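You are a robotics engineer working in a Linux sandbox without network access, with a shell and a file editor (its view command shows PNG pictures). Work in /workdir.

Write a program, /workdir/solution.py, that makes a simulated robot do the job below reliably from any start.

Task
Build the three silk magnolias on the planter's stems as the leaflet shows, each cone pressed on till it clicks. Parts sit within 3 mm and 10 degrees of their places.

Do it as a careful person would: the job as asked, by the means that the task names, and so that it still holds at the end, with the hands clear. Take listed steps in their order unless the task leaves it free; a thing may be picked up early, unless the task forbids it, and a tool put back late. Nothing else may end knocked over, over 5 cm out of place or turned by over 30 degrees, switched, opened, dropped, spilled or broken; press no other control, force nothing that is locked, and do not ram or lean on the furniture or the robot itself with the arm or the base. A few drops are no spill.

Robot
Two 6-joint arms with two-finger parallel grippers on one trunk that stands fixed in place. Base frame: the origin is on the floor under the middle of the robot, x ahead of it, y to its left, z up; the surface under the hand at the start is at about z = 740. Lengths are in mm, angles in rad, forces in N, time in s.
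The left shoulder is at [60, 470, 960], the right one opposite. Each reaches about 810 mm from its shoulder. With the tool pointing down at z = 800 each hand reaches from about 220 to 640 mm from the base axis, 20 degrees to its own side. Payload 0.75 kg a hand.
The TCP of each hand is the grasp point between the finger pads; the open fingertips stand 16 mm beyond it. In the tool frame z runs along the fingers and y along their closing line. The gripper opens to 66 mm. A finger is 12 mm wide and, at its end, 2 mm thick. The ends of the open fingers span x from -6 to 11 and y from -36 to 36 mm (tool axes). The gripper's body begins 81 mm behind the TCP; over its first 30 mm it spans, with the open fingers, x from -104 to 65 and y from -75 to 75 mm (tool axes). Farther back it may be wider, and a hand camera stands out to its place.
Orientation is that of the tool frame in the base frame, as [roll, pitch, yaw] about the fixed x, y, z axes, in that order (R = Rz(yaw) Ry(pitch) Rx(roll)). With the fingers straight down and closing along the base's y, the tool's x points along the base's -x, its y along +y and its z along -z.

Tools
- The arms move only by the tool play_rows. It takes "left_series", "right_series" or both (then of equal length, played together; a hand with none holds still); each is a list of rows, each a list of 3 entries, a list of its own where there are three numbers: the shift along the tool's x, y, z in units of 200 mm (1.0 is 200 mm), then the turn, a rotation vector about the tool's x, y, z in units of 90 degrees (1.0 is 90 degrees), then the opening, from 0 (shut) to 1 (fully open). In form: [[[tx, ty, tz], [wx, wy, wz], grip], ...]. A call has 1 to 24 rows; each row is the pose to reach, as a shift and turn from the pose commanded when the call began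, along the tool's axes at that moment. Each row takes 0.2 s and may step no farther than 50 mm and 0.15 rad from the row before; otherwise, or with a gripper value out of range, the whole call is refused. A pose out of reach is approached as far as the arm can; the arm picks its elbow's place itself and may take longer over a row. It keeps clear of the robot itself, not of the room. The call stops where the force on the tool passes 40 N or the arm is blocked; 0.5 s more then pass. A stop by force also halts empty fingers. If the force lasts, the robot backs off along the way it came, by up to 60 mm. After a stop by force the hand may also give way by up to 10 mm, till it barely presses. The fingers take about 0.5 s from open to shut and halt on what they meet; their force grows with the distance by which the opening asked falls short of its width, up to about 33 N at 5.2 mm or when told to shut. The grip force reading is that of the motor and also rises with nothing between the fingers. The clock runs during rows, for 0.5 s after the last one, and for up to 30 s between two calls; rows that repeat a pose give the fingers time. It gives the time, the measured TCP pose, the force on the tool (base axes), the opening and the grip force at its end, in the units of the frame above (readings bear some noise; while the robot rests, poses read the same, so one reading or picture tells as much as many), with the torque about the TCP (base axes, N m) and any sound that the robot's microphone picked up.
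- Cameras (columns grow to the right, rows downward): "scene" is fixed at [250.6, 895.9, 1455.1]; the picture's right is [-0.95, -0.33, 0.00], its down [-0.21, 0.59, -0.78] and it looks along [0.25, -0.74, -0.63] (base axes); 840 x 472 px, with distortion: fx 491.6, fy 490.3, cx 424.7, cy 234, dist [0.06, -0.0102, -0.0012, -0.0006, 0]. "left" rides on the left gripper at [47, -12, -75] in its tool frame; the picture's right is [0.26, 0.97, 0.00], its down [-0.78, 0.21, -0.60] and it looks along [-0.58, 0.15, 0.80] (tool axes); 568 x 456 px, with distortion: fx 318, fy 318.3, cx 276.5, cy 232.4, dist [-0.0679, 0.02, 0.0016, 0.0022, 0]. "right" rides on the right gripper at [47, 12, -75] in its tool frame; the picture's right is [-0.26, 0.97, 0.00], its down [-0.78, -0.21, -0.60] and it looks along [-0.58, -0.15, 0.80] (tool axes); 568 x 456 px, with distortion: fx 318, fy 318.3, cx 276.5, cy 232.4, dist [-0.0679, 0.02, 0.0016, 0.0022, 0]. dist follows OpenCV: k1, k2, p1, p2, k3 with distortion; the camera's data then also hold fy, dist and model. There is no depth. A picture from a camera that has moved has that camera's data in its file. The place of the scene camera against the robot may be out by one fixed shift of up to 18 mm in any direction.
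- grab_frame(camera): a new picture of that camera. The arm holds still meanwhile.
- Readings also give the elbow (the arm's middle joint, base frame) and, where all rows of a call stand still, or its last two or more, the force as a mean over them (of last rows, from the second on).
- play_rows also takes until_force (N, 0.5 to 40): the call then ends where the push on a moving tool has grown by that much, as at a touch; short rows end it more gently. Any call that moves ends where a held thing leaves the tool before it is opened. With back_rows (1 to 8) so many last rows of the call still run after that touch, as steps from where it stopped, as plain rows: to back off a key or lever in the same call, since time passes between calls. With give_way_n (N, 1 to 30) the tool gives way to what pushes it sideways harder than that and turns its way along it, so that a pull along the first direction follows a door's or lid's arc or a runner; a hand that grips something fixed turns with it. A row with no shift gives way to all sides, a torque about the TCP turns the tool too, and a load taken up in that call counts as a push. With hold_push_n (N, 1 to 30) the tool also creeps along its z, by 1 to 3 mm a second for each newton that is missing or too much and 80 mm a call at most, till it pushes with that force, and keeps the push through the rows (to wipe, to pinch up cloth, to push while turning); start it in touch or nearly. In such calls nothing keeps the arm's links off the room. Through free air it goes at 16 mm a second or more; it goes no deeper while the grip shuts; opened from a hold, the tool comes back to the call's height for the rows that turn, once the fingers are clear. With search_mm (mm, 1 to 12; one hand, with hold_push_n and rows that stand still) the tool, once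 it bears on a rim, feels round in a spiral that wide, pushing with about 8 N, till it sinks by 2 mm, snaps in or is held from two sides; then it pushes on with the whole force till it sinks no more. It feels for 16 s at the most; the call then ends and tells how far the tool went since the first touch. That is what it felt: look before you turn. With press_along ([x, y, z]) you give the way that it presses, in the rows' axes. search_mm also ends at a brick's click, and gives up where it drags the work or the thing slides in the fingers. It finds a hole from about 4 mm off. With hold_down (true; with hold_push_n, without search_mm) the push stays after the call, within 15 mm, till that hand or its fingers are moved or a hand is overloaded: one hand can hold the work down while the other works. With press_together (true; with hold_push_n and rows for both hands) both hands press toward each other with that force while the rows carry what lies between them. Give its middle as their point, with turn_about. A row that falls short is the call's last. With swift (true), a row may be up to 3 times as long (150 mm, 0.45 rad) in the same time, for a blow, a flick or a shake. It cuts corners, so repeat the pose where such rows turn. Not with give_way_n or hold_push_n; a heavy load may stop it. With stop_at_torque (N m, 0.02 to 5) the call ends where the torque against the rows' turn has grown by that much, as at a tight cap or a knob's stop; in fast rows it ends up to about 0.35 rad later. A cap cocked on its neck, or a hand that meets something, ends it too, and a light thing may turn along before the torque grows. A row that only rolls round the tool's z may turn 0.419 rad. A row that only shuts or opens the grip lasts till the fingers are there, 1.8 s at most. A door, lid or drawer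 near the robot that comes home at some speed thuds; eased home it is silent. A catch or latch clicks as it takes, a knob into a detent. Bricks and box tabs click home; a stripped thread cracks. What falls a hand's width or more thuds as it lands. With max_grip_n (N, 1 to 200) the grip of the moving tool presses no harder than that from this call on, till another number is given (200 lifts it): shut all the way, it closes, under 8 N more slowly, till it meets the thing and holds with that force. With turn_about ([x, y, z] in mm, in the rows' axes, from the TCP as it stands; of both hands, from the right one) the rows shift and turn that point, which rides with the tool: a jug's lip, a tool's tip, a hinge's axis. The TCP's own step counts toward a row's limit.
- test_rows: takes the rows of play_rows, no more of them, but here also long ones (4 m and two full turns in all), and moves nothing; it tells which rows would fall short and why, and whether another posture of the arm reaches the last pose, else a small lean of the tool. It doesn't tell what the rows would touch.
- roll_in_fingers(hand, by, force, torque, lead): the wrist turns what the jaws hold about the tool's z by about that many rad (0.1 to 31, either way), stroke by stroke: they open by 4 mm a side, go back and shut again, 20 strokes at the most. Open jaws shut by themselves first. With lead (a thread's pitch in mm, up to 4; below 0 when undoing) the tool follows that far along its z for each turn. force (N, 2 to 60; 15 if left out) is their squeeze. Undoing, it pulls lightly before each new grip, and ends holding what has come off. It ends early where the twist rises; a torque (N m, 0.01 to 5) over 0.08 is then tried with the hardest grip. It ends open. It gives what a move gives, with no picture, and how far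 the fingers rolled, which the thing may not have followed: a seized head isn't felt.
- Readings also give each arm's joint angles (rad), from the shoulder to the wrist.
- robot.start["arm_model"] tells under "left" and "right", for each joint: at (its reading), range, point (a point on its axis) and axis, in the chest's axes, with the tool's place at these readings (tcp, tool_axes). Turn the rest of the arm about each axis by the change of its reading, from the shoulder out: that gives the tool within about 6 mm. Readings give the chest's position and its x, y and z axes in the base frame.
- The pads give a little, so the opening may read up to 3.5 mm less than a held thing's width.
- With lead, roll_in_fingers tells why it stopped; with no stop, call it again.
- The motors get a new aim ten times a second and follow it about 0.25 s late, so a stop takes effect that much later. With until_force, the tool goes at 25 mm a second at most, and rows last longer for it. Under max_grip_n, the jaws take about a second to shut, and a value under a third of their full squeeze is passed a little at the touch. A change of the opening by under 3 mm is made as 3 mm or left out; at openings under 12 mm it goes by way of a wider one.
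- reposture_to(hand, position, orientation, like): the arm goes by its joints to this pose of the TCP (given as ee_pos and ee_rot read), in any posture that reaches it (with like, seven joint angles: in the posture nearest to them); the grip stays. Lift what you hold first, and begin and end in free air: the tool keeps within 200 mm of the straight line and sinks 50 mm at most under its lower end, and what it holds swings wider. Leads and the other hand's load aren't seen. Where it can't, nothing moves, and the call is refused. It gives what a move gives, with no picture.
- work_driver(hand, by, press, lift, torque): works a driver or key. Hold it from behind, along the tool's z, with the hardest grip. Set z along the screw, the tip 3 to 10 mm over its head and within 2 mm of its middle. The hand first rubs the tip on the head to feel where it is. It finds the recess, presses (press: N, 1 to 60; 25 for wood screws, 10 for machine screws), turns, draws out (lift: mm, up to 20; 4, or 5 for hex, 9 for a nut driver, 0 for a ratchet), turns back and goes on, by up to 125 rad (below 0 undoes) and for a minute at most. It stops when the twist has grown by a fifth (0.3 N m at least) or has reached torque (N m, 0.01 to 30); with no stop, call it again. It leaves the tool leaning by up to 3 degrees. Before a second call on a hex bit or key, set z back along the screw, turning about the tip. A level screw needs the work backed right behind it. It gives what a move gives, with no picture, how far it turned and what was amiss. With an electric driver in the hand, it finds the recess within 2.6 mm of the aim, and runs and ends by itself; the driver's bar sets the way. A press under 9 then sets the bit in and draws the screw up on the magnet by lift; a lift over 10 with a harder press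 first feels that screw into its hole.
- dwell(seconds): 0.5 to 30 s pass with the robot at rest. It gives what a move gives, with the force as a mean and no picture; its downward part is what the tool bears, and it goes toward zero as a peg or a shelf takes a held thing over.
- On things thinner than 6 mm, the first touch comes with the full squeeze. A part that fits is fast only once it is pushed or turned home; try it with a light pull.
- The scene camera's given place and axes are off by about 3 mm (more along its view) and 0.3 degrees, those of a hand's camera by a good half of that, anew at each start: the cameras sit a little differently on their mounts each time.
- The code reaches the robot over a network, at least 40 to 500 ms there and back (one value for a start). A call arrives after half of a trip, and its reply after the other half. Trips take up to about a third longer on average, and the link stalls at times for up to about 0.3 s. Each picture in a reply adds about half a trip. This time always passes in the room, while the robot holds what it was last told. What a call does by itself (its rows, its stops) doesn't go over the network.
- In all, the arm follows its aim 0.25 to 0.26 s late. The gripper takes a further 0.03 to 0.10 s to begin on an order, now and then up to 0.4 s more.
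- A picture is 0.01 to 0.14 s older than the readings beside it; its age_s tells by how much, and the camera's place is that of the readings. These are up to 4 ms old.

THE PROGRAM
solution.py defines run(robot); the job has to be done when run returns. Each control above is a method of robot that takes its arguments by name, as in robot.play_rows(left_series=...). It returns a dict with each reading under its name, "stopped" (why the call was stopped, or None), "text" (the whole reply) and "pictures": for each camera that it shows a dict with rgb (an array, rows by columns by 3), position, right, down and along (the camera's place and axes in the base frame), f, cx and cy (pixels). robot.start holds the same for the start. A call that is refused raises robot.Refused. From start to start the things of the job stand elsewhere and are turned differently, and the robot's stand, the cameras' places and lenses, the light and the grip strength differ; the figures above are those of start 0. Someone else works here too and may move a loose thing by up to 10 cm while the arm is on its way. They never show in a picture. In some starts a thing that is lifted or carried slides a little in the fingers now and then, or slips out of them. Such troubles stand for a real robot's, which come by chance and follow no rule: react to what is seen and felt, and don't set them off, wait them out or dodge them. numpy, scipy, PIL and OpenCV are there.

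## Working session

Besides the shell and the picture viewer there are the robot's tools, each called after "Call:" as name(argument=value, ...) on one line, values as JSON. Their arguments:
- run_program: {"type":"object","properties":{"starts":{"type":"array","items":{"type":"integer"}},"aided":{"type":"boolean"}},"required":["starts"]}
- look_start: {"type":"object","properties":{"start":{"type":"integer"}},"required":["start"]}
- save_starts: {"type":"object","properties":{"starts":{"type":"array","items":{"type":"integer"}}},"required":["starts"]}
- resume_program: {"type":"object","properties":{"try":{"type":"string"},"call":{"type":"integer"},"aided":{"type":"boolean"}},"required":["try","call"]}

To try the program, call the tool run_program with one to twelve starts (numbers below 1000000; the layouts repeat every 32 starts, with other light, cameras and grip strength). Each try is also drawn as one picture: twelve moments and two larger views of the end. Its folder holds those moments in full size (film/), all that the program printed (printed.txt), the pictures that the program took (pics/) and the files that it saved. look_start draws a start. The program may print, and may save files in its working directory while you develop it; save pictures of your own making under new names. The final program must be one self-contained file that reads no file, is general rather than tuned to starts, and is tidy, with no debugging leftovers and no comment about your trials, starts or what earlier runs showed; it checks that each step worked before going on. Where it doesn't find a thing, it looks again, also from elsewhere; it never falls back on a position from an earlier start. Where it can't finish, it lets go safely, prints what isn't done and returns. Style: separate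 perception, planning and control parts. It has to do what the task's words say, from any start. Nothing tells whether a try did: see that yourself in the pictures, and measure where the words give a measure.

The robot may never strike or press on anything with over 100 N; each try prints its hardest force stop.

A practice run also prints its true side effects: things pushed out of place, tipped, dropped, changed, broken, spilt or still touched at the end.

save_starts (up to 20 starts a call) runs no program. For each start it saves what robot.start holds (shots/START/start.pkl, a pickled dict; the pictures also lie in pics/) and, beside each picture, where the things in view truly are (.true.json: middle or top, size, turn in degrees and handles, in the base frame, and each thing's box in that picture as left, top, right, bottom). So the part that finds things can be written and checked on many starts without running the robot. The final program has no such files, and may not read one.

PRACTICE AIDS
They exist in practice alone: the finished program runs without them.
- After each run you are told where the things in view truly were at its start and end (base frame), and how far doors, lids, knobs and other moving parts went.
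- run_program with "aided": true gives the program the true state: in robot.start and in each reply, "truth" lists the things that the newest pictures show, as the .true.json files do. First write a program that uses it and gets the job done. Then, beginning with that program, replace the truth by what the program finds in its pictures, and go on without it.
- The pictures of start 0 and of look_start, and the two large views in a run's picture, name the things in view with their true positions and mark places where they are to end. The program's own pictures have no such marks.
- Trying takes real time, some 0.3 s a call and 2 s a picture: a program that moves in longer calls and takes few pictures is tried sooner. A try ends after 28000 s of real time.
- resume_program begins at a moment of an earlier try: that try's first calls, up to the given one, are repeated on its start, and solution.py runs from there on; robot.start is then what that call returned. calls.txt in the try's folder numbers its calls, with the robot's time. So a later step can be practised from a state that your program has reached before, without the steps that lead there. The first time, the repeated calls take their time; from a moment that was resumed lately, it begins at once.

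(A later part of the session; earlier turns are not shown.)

View /workdir/runs/047_start154/film.png

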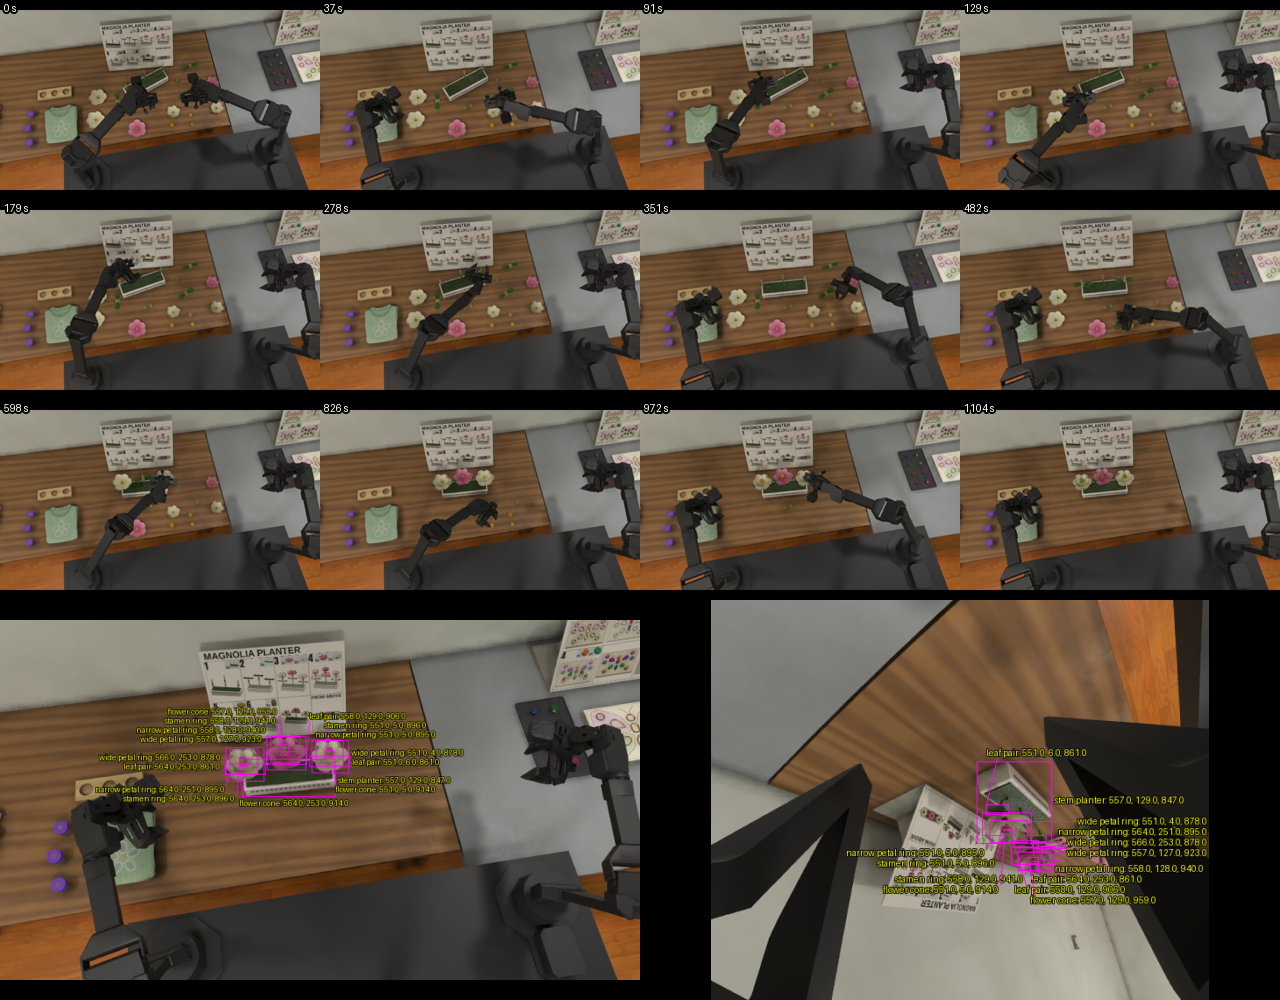

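```bash
cd /workdir && sed -n 1,260p runs/047_start154/calls.txt | awk '{printf "%s:%s:%s  ", $1,$2,$4} NR%8==0{print ""}' ; echo; ls runs/047_start154/pics | head -70 | tr '\n' ' '; grep -n "^class \|^def " solution.py | sed -n 1,400p | awk -F: '$1>1600{printf "%s:%s  ", $1, $2} END{print ""}' | fold -w 220
```

```text
1:0.8:reposture_to  2:3.0:play_rows  3:3.8:reposture_to  4:6.2:play_rows  5:8.7:play_rows  6:8.8:grab_frame  7:11.4:play_rows  8:11.5:grab_frame  
9:13.5:play_rows  10:13.6:grab_frame  11:16.1:play_rows  12:16.1:grab_frame  13:18.0:play_rows  14:18.0:grab_frame  15:20.1:play_rows  16:20.1:grab_frame  
17:22.6:play_rows  18:22.6:grab_frame  19:25.3:play_rows  20:25.4:grab_frame  21:28.0:play_rows  22:28.1:grab_frame  23:31.9:play_rows  24:34.5:play_rows  
25:34.6:grab_frame  26:37.2:play_rows  27:37.3:grab_frame  28:39.3:play_rows  29:39.4:grab_frame  30:41.8:play_rows  31:41.9:grab_frame  32:43.7:play_rows  
33:43.8:grab_frame  34:45.9:play_rows  35:45.9:grab_frame  36:48.4:play_rows  37:48.4:grab_frame  38:51.1:play_rows  39:51.1:grab_frame  40:53.8:play_rows  
41:53.8:grab_frame  42:57.7:play_rows  43:90.7:play_rows  44:92.2:play_rows  45:94.0:play_rows  46:95.0:play_rows  47:96.2:play_rows  48:97.7:play_rows  
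49:98.9:play_rows  50:100.1:play_rows  51:101.4:play_rows  52:102.5:play_rows  53:106.3:play_rows  54:108.9:play_rows  55:110.1:play_rows  56:111.2:play_rows  
57:112.0:play_rows  58:113.0:play_rows  59:114.8:play_rows  60:120.2:play_rows  61:121.4:play_rows  62:121.4:grab_frame  63:123.7:play_rows  64:123.8:grab_frame  
65:129.4:play_rows  66:129.5:grab_frame  67:131.9:play_rows  68:132.0:grab_frame  69:151.4:play_rows  70:153.0:play_rows  71:154.8:play_rows  72:155.8:play_rows  
73:157.1:play_rows  74:158.3:play_rows  75:159.7:play_rows  76:160.8:play_rows  77:162.0:play_rows  78:163.2:play_rows  79:164.3:play_rows  80:166.3:play_rows  
81:167.1:play_rows  82:168.0:play_rows  83:169.8:play_rows  84:170.7:reposture_to  85:176.1:play_rows  86:179.4:play_rows  87:179.5:grab_frame  88:181.8:play_rows  
89:181.8:grab_frame  90:187.5:play_rows  91:188.3:play_rows  92:188.3:grab_frame  93:193.8:play_rows  94:193.9:grab_frame  95:216.1:play_rows  96:218.2:play_rows  
97:219.6:play_rows  98:221.4:play_rows  99:222.3:play_rows  100:223.3:play_rows  101:224.3:play_rows  102:225.2:play_rows  103:226.2:play_rows  104:227.4:play_rows  
105:228.8:play_rows  106:229.9:play_rows  107:231.1:play_rows  108:232.4:play_rows  109:233.5:play_rows  110:235.3:play_rows  111:236.1:play_rows  112:237.0:play_rows  
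113:238.6:play_rows  114:239.4:reposture_to  115:244.8:play_rows  116:248.2:play_rows  117:248.3:grab_frame  118:250.6:play_rows  119:250.6:grab_frame  120:252.9:play_rows  
121:253.1:grab_frame  122:258.6:play_rows  123:258.7:grab_frame  124:277.5:play_rows  125:279.1:play_rows  126:280.9:play_rows  127:281.9:play_rows  128:283.1:play_rows  
129:284.4:play_rows  130:285.6:play_rows  131:286.8:play_rows  132:287.9:play_rows  133:289.1:play_rows  134:294.3:play_rows  135:295.4:play_rows  136:296.6:play_rows  
137:297.4:play_rows  138:298.3:play_rows  139:300.1:play_rows  140:305.7:play_rows  141:308.2:play_rows  142:308.3:grab_frame  143:311.2:play_rows  144:311.2:grab_frame  
145:316.9:play_rows  146:317.9:play_rows  147:317.9:grab_frame  148:323.7:play_rows  149:325.3:play_rows  150:325.3:grab_frame  151:330.3:play_rows  152:331.1:reposture_to  
153:335.3:play_rows  154:335.4:grab_frame  155:337.3:play_rows  156:339.0:play_rows  157:340.0:play_rows  158:341.0:play_rows  159:341.9:play_rows  160:342.9:play_rows  
161:343.9:play_rows  162:345.8:play_rows  163:351.2:play_rows  164:352.2:play_rows  165:354.0:play_rows  166:355.6:play_rows  167:356.3:play_rows  168:357.1:play_rows  
169:359.1:play_rows  170:363.1:play_rows  171:367.3:play_rows  172:367.4:grab_frame  173:369.2:play_rows  174:370.8:play_rows  175:371.8:play_rows  176:372.8:play_rows  
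177:374.7:play_rows  178:374.8:grab_frame  179:380.3:play_rows  180:382.7:play_rows  181:382.7:grab_frame  182:384.6:play_rows  183:384.6:grab_frame  184:385.9:play_rows  
185:387.4:play_rows  186:390.4:play_rows  187:391.4:play_rows  188:392.3:play_rows  189:394.7:play_rows  190:394.8:grab_frame  191:398.3:play_rows  192:401.7:play_rows  
193:401.8:grab_frame  194:408.0:play_rows  195:408.0:grab_frame  196:411.2:play_rows  197:411.3:grab_frame  198:417.5:play_rows  199:417.6:grab_frame  200:419.4:play_rows  
201:421.0:play_rows  202:422.0:play_rows  203:424.0:play_rows  204:424.2:grab_frame  205:429.6:play_rows  206:433.8:play_rows  207:433.9:grab_frame  208:435.7:play_rows  
209:436.7:play_rows  210:437.6:play_rows  211:438.6:play_rows  212:439.6:play_rows  213:440.5:play_rows  214:440.6:grab_frame  215:441.6:play_rows  216:441.7:grab_frame  
217:442.7:play_rows  218:444.3:play_rows  219:447.3:play_rows  220:448.1:play_rows  221:449.0:play_rows  222:451.4:play_rows  223:451.4:grab_frame  224:457.3:play_rows  
225:457.3:grab_frame  226:459.2:play_rows  227:461.0:play_rows  228:461.9:play_rows  229:462.9:play_rows  230:463.9:play_rows  231:465.9:play_rows  232:465.9:grab_frame  
233:471.4:play_rows  234:476.8:play_rows  235:479.8:play_rows  236:481.6:play_rows  237:483.1:play_rows  238:483.9:play_rows  239:484.9:play_rows  240:486.8:play_rows  
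241:492.0:play_rows  242:496.0:play_rows  243:496.1:grab_frame  244:498.0:play_rows  245:499.5:play_rows  246:500.5:play_rows  247:501.5:play_rows  248:502.4:play_rows  
249:504.4:play_rows  250:504.5:grab_frame  251:510.0:play_rows  252:511.1:play_rows  253:511.2:grab_frame  254:513.1:play_rows  255:513.1:grab_frame  256:514.2:play_rows  
257:515.1:play_rows  258:516.1:play_rows  259:517.1:play_rows  260:518.0:play_rows  
000_left.json 000_left.png 000_right.json 000_right.png 000_scene.json 000_scene.png 007_left.json 007_left.png 010_left.json 010_left.png 012_left.json 012_left.png 014_left.json 014_left.png 017_left.json 017_left.png 019_left.json 019_left.png 021_left.json 021_left.png 024_left.json 024_left.png 026_left.json 026_left.png 030_right.json 030_right.png 033_right.json 033_right.png 035_right.json 035_right.png 037_right.json 037_right.png 040_right.json 040_right.png 042_right.json 042_right.png 044_right.json 044_right.png 047_right.json 047_right.png 049_right.json 049_right.png 077_left.json 077_left.png 079_left.json 079_left.png 082_left.json 082_left.png 084_left.json 084_left.png 107_left.json 107_left.png 109_left.json 109_left.png 112_left.json 112_left.png 115_left.json 115_left.png 141_left.json 141_left.png 143_left.json 143_left.png 145_left.json 145_left.png 148_left.json 148_left.png 169_left.json 169_left.png 172_left.json 172_left.png 1655:class Shift  1692:class Nudge  1710:class Strategy  1902:def lookout(side, reach, angle, height, azimuth, tilt)  1916:class Lookouts  1957:class Trouble(Exception)  1961:class Stopped(Trouble)  1965:class OutOfReach
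(Trouble)  1969:class JointLag  1996:class Arm  2217:class PinLost(Trouble)  2221:class Surprise(Trouble)  2225:class NotOnPin(Trouble)  2229:class Hand  2656:class Job  2852:def run(robot)  
```

```bash
cd /workdir && sed -n '/^class Tow/,/^class Nudge/p' solution.py | head -220
```

```text
(no output)
```

```bash
cd /workdir && sed -n 1650,1900p solution.py
```

```text
# =============================================================================
# Planning: what to do next
# =============================================================================

@dataclass(eq=False)
class Shift:
    """One arm lifts an end of the planter a little by its pin, and draws it along; the other end trails."""
    planter: Planter
    stem: int
    way: np.ndarray
    side: str = None
    axes: np.ndarray = None     # the hand's as it takes the pin
    stroke: np.ndarray = None   # how far the joints turn as it draws

    HOVER = 35.0
    OPENING = 20.0
    STRETCHED = 1.1             # the elbow's angle below which its friction may stop the move

    @property
    def grip_point(self):
        return self.planter.tip(self.stem) - UP * (11.0 if self.planter.layers[self.stem] < 3 else 6.5)

    @cached_property
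    def poses(self):
        """Those that the planter passes through."""
        half, poses = Planter.BOX[0], []
        outward = self.stem * self.planter.axes[:, 0]
        heel = self.planter.foot - half * outward
        for share in (0.25, 0.5, 0.75, 1.0):
            pin = self.planter.foot + Planter.STEM_SPACING * self.stem * self.planter.axes[:, 0] + share * self.way
            turned = unit(pin - heel)
            middle = pin - Planter.STEM_SPACING * turned
            heel = middle - half * turned
            poses.append(np.r_[middle[:2], self.planter.pose[2] + wrap(bearing(turned) - bearing(outward))])
        return poses

    @property
    def outcome(self):
        return Planter(self.poses[-1], self.planter.layers)


@dataclass
class Nudge:
    """One arm pushes the planter along the table, with shut fingers against its long side.

    The push is short and brisk, as the flowers may creep round on their pins while the planter slides."""
    side: str
    position: np.ndarray    # the tool's, as it touches
    axes: np.ndarray
    way: np.ndarray
    turn: float             # that the planter is expected to make

    NEAR_ENOUGH = 36.0      # to the planter's place
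    HEIGHT = 18.0
    TILT = deg(50)          # at which the hand fits between the table and the middle flower
    RUN_UP = 32.0
    FRICTION = 10.0         # N, of the planter on the table
    GYRATION = 80.0         # the radius at which that friction resists a turn


class Strategy:
    """Follows the leaflet layer by layer, and first clears up whatever would hinder that."""

    def __init__(self, scene, chains):
        self.scene, self.planner = scene, Planner(scene, chains)
        self.alone = self.planner.supposing(loose=[])       # as if a part had no neighbours

    def next_step(self, barred):
        """The next Move, Pull, Shift or Nudge that is not of a barred class, or None if nothing more can be done."""
        if self.scene.planter.complete:
            return self.restoration() if self.scene.planter_astray and Nudge not in barred else None
        return ((Pull not in barred and self.retrieval()) or (Shift not in barred and self.rearrangement(6.0))
                or self.rescue() or self.assembly() or (Shift not in barred and self.rearrangement(2.5)) or None)

    def wanted_parts(self):
        sorts = {part.sort for stem in STEMS for part in self.scene.planter.wanted(stem)}
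        return [part for part in self.scene.loose if part.sort in sorts]

    def assembly(self):
        """The next move for the lowest layer that can go on."""
        planter, planner = self.scene.planter, self.planner
        for layer, kind in enumerate(LAYERS):
            stems = [stem for stem in STEMS if planter.layers[stem] == layer]
            pairs = [(part, stem) for stem in stems for part in self.scene.loose
                     if part.sort == planter.place(stem, kind).sort]
            costs = {pair: min(move.cost, 12) if (move := planner.direct(*pair)) else 12 for pair in pairs}

            def outlook(pair):
                """The cost of the whole layer if it begins with this pair."""
                parts, rest = list({p for p, _ in pairs} - {pair[0]}), [s for s in stems if s != pair[1]]
                return costs[pair] + min(sum(costs.get(other, 30) for other in zip(order, rest))
                                         for order in permutations(parts + [None] * len(rest), len(rest)))

            pairs.sort(key=lambda pair: outlook(pair) + 0.1 * costs[pair])
            for group in ([pair for pair in pairs if pair[1]], [pair for pair in pairs if not pair[1]]):
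                for part, stem in group:
                    if move := planner.move_for(part, stem):
                        return move
                for part, stem in group:
                    if move := planner.make_room(part, lambda other: other.move_for(part, stem)):
                        return move
        return None

    def retrieval(self):
        """The pull on a part that lies too far off to be taken, or a move that clears its way; or None."""
        bare = self.alone.supposing(planter=None)
        for part in self.wanted_parts():
            if part.kind.lobes and bare.table_costs(part).min() > 12:
                if step := self.planner.pull(part) or self.planner.make_room(part, lambda other: other.pull(part)):
                    return step
        return None

    def rescue(self):
        """The move that takes a part from where the growing flowers would shut it in, or None."""
        for part in self.wanted_parts():
            now = self.alone.table_costs(part).min()
            if part.relays == 0 and self.alone.when_due(part.kind).table_costs(part).min() > now + 2.5:
                move = self.planner.relay(part) or self.planner.make_room(part, lambda other: other.relay(part))
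                if move:
                    return move
        return None

    def restoration(self):
        """The nudge that puts the planter back toward its place, or None; pushed off its middle, it turns back too."""
        scene, planter = self.scene, self.scene.planter
        along, across, turn = (scene.home - planter.pose) @ planter.axes
        length = max(abs(across) - np.sqrt(max(Nudge.NEAR_ENOUGH ** 2 - along ** 2, 0)), 15.0)
        forward = np.copysign(1.0, across) * planter.axes[:, 1]
        lever = np.clip(turn * Nudge.GYRATION ** 2 / length, -30, 30)
        touch = planter.foot + lever * np.cross(forward, UP) - forward * Planter.BOX[1] + UP * Nudge.HEIGHT
        skews, rolls = (grid.ravel() for grid in np.meshgrid(deg(np.arange(-30, 31, 10)), deg(np.arange(-90, 91, 45))))
        axes = hand_axes(bearing(forward) + skews, Nudge.TILT) @ rot_z(rolls)
        positions = touch - axes @ FINGERTIPS
        stations = ((Room(scene), -Nudge.RUN_UP), (Room(scene, without_stem=0), -12.0),
                    (Room(replace(scene, planter=None)), length))
        costs = abs(skews) + sum(self.planner.pose_costs(room, 0.0, positions + forward * advance, axes, (0.0,))
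                                 for room, advance in stations)
        side, k = best = cheapest(costs)
        if np.isinf(costs[best]):
            return None
        return Nudge(SIDES[side], positions[k], axes[k], forward * length, lever * length / Nudge.GYRATION ** 2)

    @staticmethod
    def hindrances(planner, parts):
        """What it costs to take each of the parts, and to serve each stem."""
        for part in parts:
            yield planner.table_costs(part).min()
        for stem, kind in product(STEMS, (CONE, LEAF, NARROW, STAMEN)):
            if planner.scene.planter.layers[stem] <= LAYERS.index(kind):
                yield 4 * planner.when_due(kind).stem_costs(kind, stem).min()

    def rearrangement(self, limit):
        """If a part or a stem costs more than the limit: a shift of the planter, or a move that clears its way."""
        parts = self.wanted_parts()
        costs = list(self.hindrances(self.alone, parts))
        if max(costs, default=0) < limit:
            return None
        stuck = [part for part, cost in zip(parts, costs) if cost >= limit]
        for shift, swept, blockers in self.remedies(stuck, min(max(costs) - limit / 3, 14.0)):
            if not blockers:
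                return shift
            for part in blockers:
                def clear(planner):
                    return planner.relay(part, shunned=[np.add(block, [0, 0, 0, 0, 0, 15, 0]) for block in swept])
                if move := clear(self.planner) or self.planner.make_room(part, clear):
                    return move
        return None

    def walks(self):
        """Series of shifts: one end of the planter is drawn any way, and then the other may be swung after it."""
        planter = self.scene.planter
        ends = [stem for stem in (-1, 1) if planter.layers[stem] <= LAYERS.index(STAMEN)]
        for stem, length, angle in product(ends, (28, 42, 58, 76, 96, 118), deg(np.arange(-150, 151, 30))):
            first = Shift(planter, stem, length * stem * heading(planter.pose[2] + angle))
            yield [first]
            for swing in (-105, -80, -55, -30, 30, 55, 80, 105) if -stem in ends else ():
                yield [first, Shift(first.outcome, -stem, swing * first.outcome.axes[:, 1])]

    def open_walks(self, stuck):
        """The walks that stay on the bare table: (effort, shifts, swept blocks, parts in their way)."""
        scene = self.scene
        outline = level_grid((-150, -50), (151, 51), 10.0, 0.0).reshape(-1, 3)
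        rims = np.array([part.middle + circle(16) * [part.kind.radius, 16 if part.kind is LEAF else part.kind.radius, 0]
                         @ rot_z(part.yaw).T for part in scene.loose]).reshape(-1, 16, 3)
        for shifts in self.walks():
            poses = [pose for shift in shifts for pose in shift.poses[1::2]]
            change = poses[-1] - scene.home
            under = np.array([[*pose[:2], 0] + outline @ rot_z(pose[2]).T for pose in poses])
            if abs(change[2]) < deg(26) and scene.ground.level[scene.ground.cells(under)].all():
                swept = [box_block(pose) for pose in poses]
                blockers = [part for part, gap in zip(scene.loose, nearest_block(rims, swept).min(1)) if gap < 8]
                if not set(blockers) & set(stuck):
                    effort = (np.linalg.norm(change[:2]) / 40) ** 2 + abs(change[2]) / deg(15) + 2 * len(blockers)
                    effort += sum(1 + np.linalg.norm(shift.way) / 100 for shift in shifts)
                    effort += 2.5 * (np.linalg.norm(change[:2]) > 45)
                    yield effort, shifts, swept, blockers

    def choose_grip(self, shift):
        """Settles the arm, the hand's axes and the joints' stroke for a shift, and returns their cost.

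        Where the elbow is nearly stretched, friction reads as a great force if it turns against the
        shoulder; the hand then draws by swinging down, while the pin swivels between the fingers."""
        azimuths, tilts = np.meshgrid(AZIMUTHS[::2], deg(np.arange(0, 71, 10)))
        axes, ends = hand_axes(azimuths, tilts), []
        for planter, way in ((shift.planter, 0.0), (shift.outcome, shift.way)):
            room = Room(replace(self.scene, planter=planter), without_stem=shift.stem)
            positions = shift.grip_point + way - axes @ PAD
            ends.append((self.planner.pose_costs(room, Shift.OPENING, positions, axes, (0.0, Shift.HOVER)),
                         np.array([self.planner.chains[side].inverse(positions, axes) for side in SIDES])))
        (first_costs, first), (last_costs, last) = ends
        options = []
        for swing in range(3):
            stroke = last[:, :len(tilts) - swing] - first[:, swing:]
            elbow = first[:, swing:, :, 2] + np.minimum(stroke[..., 2], 0)
            rising = (stroke[..., 1] < 0) & (stroke[..., 2] < -0.005)
            costs = (first_costs[:, swing:] + last_costs[:, :len(tilts) - swing] + 0.8 * swing
                     + ((tilts[swing:] - deg(25)) / deg(35)) ** 2
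                     + np.minimum(np.exp((1.25 - elbow) / 0.1), 8.0 - 3 * elbow))
            costs[(abs(stroke).max(-1) > 1.0) | (~rising & (elbow < Shift.STRETCHED))] = np.inf
            best = cheapest(costs)
            options.append((costs[best], SIDES[best[0]], axes[swing:][best[1:]], stroke[best]))
        cost, shift.side, shift.axes, shift.stroke = min(options, key=lambda option: option[0])
        return cost

    def remedies(self, stuck, limit):
        """The best few walks that free the stuck parts, and after which nothing costs as much as the limit:
        (first shift, swept blocks, parts in their way)."""
        found, grip_cost, parts = [], cache(self.choose_grip), self.wanted_parts()
        for effort, shifts, swept, blockers in sorted(self.open_walks(stuck), key=lambda walk: walk[0]):
            if len(found) >= 3 and effort + 5 > found[0][0]:
                break
            if np.isinf(grip_cost(shifts[0])):
                continue
            near = [part for part in parts if part not in blockers + stuck
                    and nearest_block(part.middle, swept[-1:]) < 130]
            costs = [0.0]
            for cost in self.hindrances(self.alone.supposing(planter=shifts[-1].outcome), stuck + near):
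                costs.append(cost)
                if cost >= limit:
                    break
            else:
                total = effort + 1.5 * max(costs) + 0.7 * sum(map(grip_cost, shifts))
                if np.isfinite(total):
                    found.append((total, shifts[0], swept, blockers))
                    found.sort(key=lambda remedy: remedy[0])
        return [remedy[1:] for remedy in found[:4]]


# =============================================================================
# Planning: where to look from
# =============================================================================
```

```bash
cd /workdir && sed -n 1955,2470p solution.py
```

```text
class Trouble(Exception):
    """A step did not go as planned; the caller may look again and retry."""


class Stopped(Trouble):
    """The robot ended a move early."""


class OutOfReach(Trouble):
    """A move was not begun, as the arm could not have made it."""


class JointLag:
    """Learns how far each soft joint trails its command: a sag under load plus friction."""

    SAG = np.array([0.0, -2.9, -3.0, -3.0, -3.0, 0.0]) * 1e-3       # rad per N m
    FRICTION = np.array([2.2, 6.5, 5.5, 3.2, 5.0, 3.0]) * 1e-3      # rad, without load
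    FRICTION_GROWTH = np.array([0.0, 0.16, 0.22, 0.0, 0.0, 0.0])    # per N m

    def __init__(self):
        prior = np.array([1 / 1.0e-3, 1 / 2.5e-3]) ** 2
        self.normal = np.tile(np.diag(prior), (6, 1, 1))
        self.moment = prior * np.stack([self.SAG, self.FRICTION], -1)

    def _terms(self, load, direction):
        return np.stack([load, direction * (1 + self.FRICTION_GROWTH * abs(load))], -1)

    def predict(self, load, direction):
        factors = np.linalg.solve(self.normal, self.moment[..., None])[..., 0]
        return (self._terms(load, direction) * factors).sum(-1)

    def learn(self, load, direction, lag, moved):
        terms = self._terms(load, direction)
        miss = lag - self.predict(load, direction)
        weight = moved / (2e-3 ** 2 + miss ** 2)
        self.normal += weight[:, None, None] * terms[:, :, None] * terms[:, None, :]
        self.moment += (weight * lag)[:, None] * terms


class Arm:
    """One arm, driven in true joint angles: readings plus the calibrated offsets."""

    COMPLIANCE = np.array([18.0, 2.9, 3.0, 10.0, 10.0, 10.0]) * 1e-6    # rad per N mm
    HEAVY = np.array([0, 1, 1, 0, 0, 0])    # the joints that bear the arm's weight

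    def __init__(self, robot, side, arms):
        """`arms` holds both arms by their sides, as each reply of the robot tells of both."""
        self.robot, self.side, self.arms = robot, side, arms
        self.mount = Mount(side, robot.start)
        self.nominal = self.mount.nominal
        self.lag = JointLag()
        self.direction = np.ones(6)     # in which each joint moved last
        self.force = np.zeros(3)        # that the hand is told to exert
        self.opening = FULL_OPENING
        self.heard = ""                 # the sounds so far
        self._read(robot.start)
        self.command = self.reading.copy()
        self.anchored = False           # whether the command that the robot holds is known exactly

    @property
    def q(self):
        return self.reading + self.mount.offsets

    @property
    def pose(self):
        return self.mount.chain.forward(self.q)

    def _read(self, reply):
        self.reply = reply
        self.reading = self.nominal.inverse(*read_pose(reply, self.side))
        self.width = reply[self.side + "_grip_width"]
        self.bearing_force = reply[self.side + "_wrist_force"][2]
        self.heard += str(reply.get("heard") or "")

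    def _call(self, name, **arguments):
        try:
            reply = getattr(self.robot, name)(**arguments)
        except self.robot.Refused as refusal:
            raise OutOfReach(f"the {self.side} arm refused a move: {refusal}") from None
        for arm in self.arms.values():
            arm._read(reply)
            if reply["stopped"]:    # the robot then holds both arms where they are
                arm._guess_command(arm.reading)
        if reply["stopped"]:
            raise Stopped(f"the {self.side} arm was stopped: {reply['stopped']}")

    def _guess_command(self, command):
        self.command, self.force, self.anchored = command.copy(), np.zeros(3), False

    def anchor(self):
        """Sets the commanded pose outright, a little above where the hand is, unless it is known."""
        if not self.anchored:
            command = np.clip(self.reading - [0, 0.03, 0, 0, 0, 0], STOP_LOW + 0.02, STOP_HIGH - 0.02)
            position, axes = self.nominal.forward(command)
            with suppress(OutOfReach):      # the guess then has to do till the next try
                self._call("reposture_to", hand=self.side, position=position.tolist(),
                           orientation=Rotation.from_matrix(axes).as_euler("xyz").tolist(),
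                           like=list(self.reply[self.side + "_joint angles"]))
                self.command, self.force, self.anchored = command, np.zeros(3), True

    def play(self, commands, opening=None, swift=False):
        """Sends joint commands as rows of tool poses."""
        self.opening = self.opening if opening is None else opening
        commands = self._subdivide(np.clip(commands, STOP_LOW, STOP_HIGH), 3 if swift else 1)
        for first in range(0, len(commands), 24):
            batch = commands[first:first + 24]
            origin, frame = self.nominal.forward(self.command)
            positions, axes = self.nominal.forward(batch)
            shifts, turns = (positions - origin) @ frame / 200, log_rot(frame.T @ axes) / (np.pi / 2)
            rows = [[*pair, self.opening / FULL_OPENING] for pair in zip(shifts.tolist(), turns.tolist())]
            self._call("play_rows", swift=swift, **{self.side + "_series": rows})
            self.command = batch[-1]
            if "out of reach" in self.reply["text"]:
                self._guess_command(self.reading + self._lead(self.q))
                raise Stopped(f"the {self.side} arm fell short of a pose")

    def _span(self, a, b, count=8):
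        """The tool's greatest shift and turn in one of `count` equal steps between two postures."""
        positions, axes = self.nominal.forward(np.linspace(a, b, count + 1))
        return (np.linalg.norm(np.diff(positions, axis=0), axis=1).max(),
                np.linalg.norm(log_rot(np.swapaxes(axes[:-1], 1, 2) @ axes[1:]), axis=1).max())

    def _subdivide(self, commands, stretch):
        out = [self.command]
        for command in commands:
            count = 1
            while (np.divide(self._span(out[-1], command, count), stretch) > (49, 0.147)).any():
                count += 1
            out.extend(np.linspace(out[-1], command, count + 1)[1:])
        return np.array(out[1:])

    def _preload(self, q):
        """How far the commands lead the joints for the hand to exert its force."""
        position, axes = self.mount.chain.forward(q)
        return self.COMPLIANCE * (self.force @ self.mount.chain.jacobian(q, position + axes @ PAD))

    def _lead(self, q):
        """How far the commands must lead the joints for them to get to q, the way they are going."""
        return self.lag.predict(self.nominal.gravity_load(q), self.direction)

    def follow(self, path, opening=None, swift=False, insist=False):
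        """Moves through true joint postures, one a row, leading each joint by its lag.

        Joints that need not move keep their command, so that their friction holds them.
        To `insist` is to go on from the last command where the heavy joints have fallen short of it."""
        began = turning_point = self.q
        command, commands, was_going = self.command - self._preload(began), [], self.direction
        shortfall = np.maximum(was_going * (command - self.reading - self._lead(began)), 0) * insist * self.HEAVY
        for q in path:
            moving = abs(q - turning_point) > 5e-4
            self.direction = np.where(moving, np.sign(q - turning_point), self.direction)
            turning_point = np.where(moving, q, turning_point)
            lead = self._lead(q) + shortfall * was_going * (self.direction == was_going)
            command = np.where(moving, q - self.mount.offsets + lead, command)
            commands.append(command + self._preload(q))
        self.play(commands + commands[-1:], opening, swift)

    def learn_lag(self, began):
        """Learns from a move through free air."""
        if self.anchored:
            self.lag.learn(self.nominal.gravity_load(self.q), self.direction, self.command - self.reading,
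                           (self.q - began) * self.direction > 0.01)

    def push(self, force):
        """Has the hand exert this force (N) on what it holds, from now on."""
        before, self.force = self._preload(self.q), np.array(force, float)
        self.play([self.command + share * (self._preload(self.q) - before) for share in (0.5, 1.0, 1.0)])

    def relax(self):
        """Stops bearing on what the hand has set down, so that it won't sink as it lets go."""
        neutral = self.reading + self.lag.predict(self.nominal.gravity_load(self.q), 0.0)
        self.play([np.where(self.HEAVY, neutral, self.command)])

    def grip(self, opening):
        self.play([self.command], opening)

    def look(self):
        picture = self.robot.grab_frame(camera=self.side)["pictures"][self.side]
        self.mount.compare(picture, *read_pose(self.reply, self.side))
        view = View(picture, self.mount, self.width)
        self.reading = view.reading
        return view

    def posture(self, position, axes):
        q = self.mount.chain.inverse(position, axes)
        if joint_margin(q) < -0.03:
            raise OutOfReach(f"a pose is out of the {self.side} arm's reach")
        return q

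    def glide(self, postures, pace=1.0, opening=None):
        """Moves straight in joint space through the postures, easing in and out.

        It goes slowly where the elbow is nearly stretched, as friction reads as a great force there."""
        path = [self.q]
        for goal in postures:
            start = path[-1]
            shares = np.linspace(0, 1, 41)
            stretched = np.clip(1.5 - (start + shares[1:, None] * (goal - start))[:, 2], 0, 1)
            rows = np.maximum(max(np.divide(self._span(start, goal), (55, 0.3))) * 8 * (1 + stretched),
                              abs(goal - start)[2] / 0.16 * (1 + 2 * stretched)) / pace / 40
            rows = np.r_[0, np.cumsum(rows + 1e-6)]
            count = int(np.ceil(rows[-1])) + 1
            even = np.linspace(0.4, rows[-1] - 0.4, count - 1) if rows[-1] > 1 else [rows[-1] / 2]
            path.extend(start + share * (goal - start) for share in np.interp([*even, rows[-1]], rows, shares))
        path.insert(-1, 0.2 * path[-2] + 0.8 * path[-1])
        self.follow(path[1:], opening, swift=True)
        self.learn_lag(path[0])

    def travel(self, room, goal, opening=None, load=None):
        """Goes to a posture by a route that is clear of everything."""
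        self.anchor()
        route = find_route(self.mount.chain, room, self.q, goal, max(opening or 0, self.width), load)
        if route is None:
            raise Trouble(f"there is no clear route for the {self.side} arm")
        self.glide(route, 1.0 if load is None else 0.75, opening)

    def slide(self, position, axes, step=12.0, opening=None, free=False, insist=False):
        """Moves the hand along a straight line; `free` tells that it touches nothing on the way."""
        began, (start, start_axes) = self.q, self.pose
        twist = log_rot(axes @ start_axes.T)
        count = int(max(np.linalg.norm(position - start), 100 * np.linalg.norm(twist)) / step) + 1
        shares = np.r_[np.arange(1, count) / count, 1 - 0.3 / count, 1.0][:, None]
        path = self.mount.chain.inverse(start + shares * (position - start), rot_vec(shares * twist) @ start_axes)
        if (joint_margin(path).min() < min(joint_margin(began), 0) - 0.08
                or abs(np.diff(path, axis=0, prepend=[began])).max() > 0.5):
            raise OutOfReach(f"a line is out of the {self.side} arm's reach")
        self.follow(path, opening, insist=insist)
        if free:
            self.learn_lag(began)

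    def trim(self, point, target, across, height, tries):
        """Brings a point (in tool axes) onto a target by small steps.

        The wrist joints do the level part, as they step finest; the shoulder sets the height."""
        def damped(slopes, miss):
            return np.linalg.solve(slopes.T @ slopes + 100 * np.eye(len(miss)), slopes.T @ miss)

        for _ in range(tries):
            position, axes = self.pose
            miss = target - position - axes @ point
            if np.linalg.norm(miss[:2]) < across and abs(miss[2]) < height:
                break
            slopes, step = self.mount.chain.jacobian(self.q, target - miss), np.zeros(6)
            step[3:5] = damped(slopes[:2, 3:5], miss[:2])
            if abs(miss[2] - slopes[2] @ step) > height:
                step[[1, 3, 4]] = damped(slopes[:, [1, 3, 4]], miss)
            self.follow([self.q + 0.9 * step], insist=True)

    def sink(self, depth, force=0.0):
        """Lowers the hand by the shoulder alone, which keeps it from straying sideways: by `depth`,
        and by as much more as makes it bear with `force` on whatever it meets there."""
        lever = -self.mount.chain.jacobian(self.q, self.pose[0])[2, 1]
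        step = np.eye(6)[1] * (depth / lever + 1.3 * force * lever * self.COMPLIANCE[1])
        self.follow([self.q + share * step for share in (0.25, 0.5, 0.75, 1.0)], insist=True)


# =============================================================================
# Control: what a hand does with the parts
# =============================================================================

class PinLost(Trouble):
    """A pin isn't where it was measured."""


class Surprise(Trouble):
    """Things are otherwise than a move was planned for, which is no fault of that move."""


class NotOnPin(Trouble):
    """A part that was let go of at a pin doesn't show on it."""


class Hand:
    """The steps of the work, for one arm; each checks its outcome and raises Trouble if that is amiss."""

    PIN_GAP = 3.0                   # between a held part and the pin while they are lined up
    TURN_TOLERANCE = deg(4)
    PRESSES = range(8, 29, 4)       # N, on a cone

    def __init__(self, arm, scene, chains):
        self.arm, self.scene, self.chains = arm, scene, chains
        self.move = None
        self.hold = None            # how the part sits in the fingers
        self.first_hold = None      # how it sat as they shut
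        self.clear_height = 0.0     # to which the tool must rise straight up before it goes elsewhere
        self.spots_tried = []       # blocks where laying down the held part has failed
        self.pin_errors = {}        # by stem: how far this arm has found the pin from where it was expected

    @property
    def held(self):
        return self.hold.part_at(*self.arm.pose)

    @property
    def planner(self):
        return Planner(self.scene, self.chains())

    def tip(self, stem):
        return self.scene.planter.tip(stem) + self.pin_errors.get(stem, 0.0)

    def carry_out(self, move):
        self.move = move
        if move.stem is not None and move.part.kind is CONE:
            self.sight_pin(move)
        self.take(move)
        if move.stem is None:
            self.lay(move)
        elif move.part.kind is CONE:
            self.press_on(move)
        else:
            self.thread(move)

    # ---- moving about

    def roomy_opening(self, q, narrowest):
        """As wide an opening of the fingers as there is room for in a posture."""
        room, chain = Room(self.scene), self.arm.mount.chain
        return max([narrowest, *(width for width in (50.0, 38.0) if room.clearance(chain, q[None], width)[0] > 4)])

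    def approach(self, position, axes, narrowest):
        """Brings the empty hand to a pose."""
        goal = self.arm.posture(position, axes)
        self.arm.travel(Room(self.scene), goal, self.roomy_opening(goal, narrowest))

    def withdraw(self):
        """Lifts the hand straight out from among the things."""
        position, axes = self.arm.pose
        if position[2] < self.clear_height - 5:
            try:
                self.arm.slide(np.r_[position[:2], self.clear_height], axes)
            except OutOfReach:
                self.arm.sink(position[2] - self.clear_height)
        self.clear_height = 0.0

    def close_on(self, position, axes, opening, lift=0.0):
        """Lowers the hand from where it hovers to a pose, and shuts the fingers.

        If a fingertip comes to rest on something first, the hand stays that high, or by `lift` higher."""
        arm = self.arm
        self.clear_height = arm.pose[0][2]
        for rise, step in ((14.0, 12.0), (0.0, 5.0)):
            unloaded = arm.bearing_force
            arm.slide(position + UP * rise, axes, step, opening, free=rise > 0)
            if arm.pose[0][2] > position[2] + rise + 4 and arm.bearing_force > 10:
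                raise Trouble("the hand has met something on its way down")
        for _ in range(4):
            above = arm.pose[0][2] - position[2]
            if above > 1.2 - lift and arm.bearing_force > unloaded + 2.5:
                position = position + UP * (above + lift)
                arm.relax()
                if lift:
                    arm.sink(-lift)
            arm.trim(PAD, position + axes @ PAD, 1.2, 1.2, 1)
        if arm.pose[0][2] > position[2] + 1.2:
            arm.relax()
        arm.grip(0.0)

    def park(self):
        self.withdraw()
        goal = lookout(self.arm.side, *REST)
        if abs(self.arm.q - goal).max() > 0.15:
            self.arm.travel(Room(self.scene), goal, FULL_OPENING)

    # ---- on the table

    def take(self, move):
        arm, part = self.arm, move.part
        opening = opening_for(part.kind, move.crosswise)
        position, axes = grasp_pose(part, move.azimuth, move.tilt)
        self.approach(position + UP * HOVER, axes, opening)
        self.confirm(move)
        self.close_on(*grasp_pose(part, move.azimuth, move.tilt), opening, lift=1.0 if part.kind is CONE else 0.0)
        if not self.grips():
            arm.grip(opening)
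            raise Trouble(f"the fingers missed the {part}")
        self.scene.loose.remove(part)
        self.hold = self.first_hold = Hold.of(part, *arm.pose).centred(not move.crosswise)
        self.withdraw()
        sidestep = find_sidestep(arm.mount.chain, Room(self.scene), arm.q, arm.width, self.hold.balls())
        if sidestep.any():
            arm.slide(arm.pose[0] + sidestep, arm.pose[1])
        self.inspect()

    def confirm(self, move):
        """Measures a part afresh from just over it, and checks that the move still suits it."""
        part, view = move.part, self.arm.look()
        found = refind(view, part)
        if found is None:
            self.scene.forget(part)
            raise Trouble(f"the {part} isn't where it was")
        shift, twist, known = found.middle - part.middle, wrap(found.yaw - part.yaw), len(self.scene.loose)
        part.origin, part.axes = found.origin, found.axes
        self.scene.forget_gone(view, but=part)
        if (np.linalg.norm(shift) > 5 or abs(twist) > deg(15) or len(self.scene.loose) < known
                or not self.planner.can_take(move)):
            raise Surprise(f"the {part} or its neighbours lie otherwise than planned")

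    def grips(self):
        """Whether the fingers are as far apart as the part is wide."""
        kind = self.move.part.kind
        return kind.width - 4.5 < self.arm.width < (kind.hub if self.move.crosswise else kind.width) + 2.5

    def inspect(self):
        """Measures how the part sits in the fingers."""
        part = self.hold.part
        if not self.grips():
            raise Trouble(f"the {part} has slipped")
        if part.kind is not CONE:
            view = self.arm.look()
            hold = fit_hold(view, self.hold)
            if hold is None:
                raise Trouble(f"the {part} doesn't sit well in the fingers")
            twist, match = find_turn([view], hold.part_at(*view.hand)) if part.kind.lobes else (0.0, 0.0)
            self.hold = replace(hold, axes=hold.axes @ rot_z(twist * (match > 0.3)))
        elif self.move.stem is not None:
            self.hold = fit_cone_hold(self.arm.look(), self.first_hold)
            swing = np.linalg.norm(log_rot(self.hold.axes @ self.first_hold.axes.T))
            slide = np.linalg.norm(self.hold.middle - self.first_hold.middle)
            if (swing > deg(12) or slide > 2.4 or self.arm.width < CONE.width - 2.5) and part.relays < 5:
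                raise Surprise("the cone has shifted in the fingers")

    def carry(self, origin, axes):
        """Brings the held part through the air to a pose."""
        goal = self.arm.posture(*self.hold.hand_pose(origin, axes))
        self.arm.travel(Room(self.scene), goal, load=self.hold.balls())

    def lay(self, move):
        """Lays the held part on the table; the hand goes as planned and no lower, however the part sits in it."""
        arm, part = self.arm, self.hold.part
        position, tool = grasp_pose(move.goal, settled(part.kind, move.azimuth), move.tilt)
        axes = tool @ self.hold.axes
        origin = move.goal.middle - axes[:, 2] * part.kind.hub / 2
        origin += UP * max(position[2] - self.hold.hand_pose(origin, axes)[0][2], 0)
        self.carry(origin + UP * HOVER, axes)
        self.clear_height = arm.pose[0][2]
        arm.slide(*self.hold.hand_pose(origin + UP * 10, axes), free=True)
        try:
            self.lower(origin, axes, 2)
        except Stopped:
            if self.held.origin[2] > origin[2] + 10:
                raise
        laid = Part.lying(part.kind, part.pink, self.held.middle, self.held.yaw)
        self.scene.loose.append(replace(laid, relays=part.relays + 1, mishaps=part.mishaps))
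        self.release()
        self.withdraw()

    def lower(self, origin, axes, tries=3):
        """Lowers the held part till it rests at its place; returns how far above that it stays."""
        for beyond in (1.0, 2.0, 2.0)[:tries]:
            self.arm.slide(*self.hold.hand_pose(origin - UP * beyond, axes), step=5, insist=True)
            if self.held.origin[2] < origin[2] + 1:
                break
        return self.held.origin[2] - origin[2]

    def release(self):
        """Opens the fingers; wider round a leaf pair, whose flange could wedge between their tips."""
        kind, self.hold = self.hold.part.kind, None
        self.arm.relax()
        self.arm.grip(30.0 if kind is LEAF else opening_for(kind, self.move.crosswise))

    def free(self):
        """Frees the hand after a step that went wrong: whatever it still holds is laid on the table."""
        if self.hold and self.arm.width < self.hold.part.kind.width - 6:
            self.scene.ground.doubt(self.held.middle, 150, 10.0)
            self.release()
        self.withdraw()
        if self.hold:
            move = self.planner.set_down(self.move, self.spots_tried)
            if move is None:
                self.spots_tried = []
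                raise Trouble(f"there is no place to lay the {self.hold.part}")
            self.spots_tried.append((*move.goal.middle[:2], 0, 0, 0, 5, 0))
            self.lay(move)
        self.spots_tried = []

    def pull(self, pull):
        """Draws a part closer by a leaf or petal; where it then lies has to be found out."""
        arm, part, axes = self.arm, pull.part, pull.axes
        run_up, way = Pull.RUN_UP * axes[:, 2], pull.goal.origin - part.origin
        self.approach(pull.position - run_up, axes, pull.opening)
        self.scene.forget(part)
        if is_gone(arm.look(), part):
            raise Trouble(f"the {part} isn't where it was")
        self.clear_height = pull.position[2] + HOVER
        arm.slide(pull.position, axes, 6, pull.opening)
        arm.trim(FINGERTIPS, pull.position + axes @ FINGERTIPS, 2.0, 1.5, 2)
        try:
            arm.grip(0.0)
            arm.slide(pull.position + way + UP * 2, axes, 4)
        finally:
            arm.grip(pull.opening)
        arm.slide(arm.pose[0] - run_up, axes, 6)
        self.withdraw()

    # ---- on the stems

    def sight_pin(self, move):
        """Measures a pin with the empty hand, from where the cone will be held over it."""
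        hold = Hold.of(move.part, *grasp_pose(move.part, move.azimuth, move.tilt))
        self.approach(*hold.hand_pose(self.tip(move.stem) + UP * PIN_HOVER, move.goal.axes), 38.0)
        tip = find_pin_over_stamens(self.arm.look(), self.tip(move.stem))
        if tip is None:
            raise PinLost("a pin doesn't show in its stamen ring")
        self.pin_errors[move.stem] = tip - self.scene.planter.tip(move.stem)

    def line_up(self, point, target, axes):
        """Brings a point (in tool axes) onto a target, while the held part has the given axes."""
        tool = axes @ self.hold.axes.T
        if np.linalg.norm(target - tool @ point - self.arm.pose[0]) > 4:
            self.arm.slide(target - tool @ point, tool, step=5)
        self.arm.trim(point, target, 0.8, 1.5, 5)

    def aim(self, stem, axes):
        """Measures a pin through the held part's hole, seeking round for it; tells whether it was seen."""
        hold = self.hold
```

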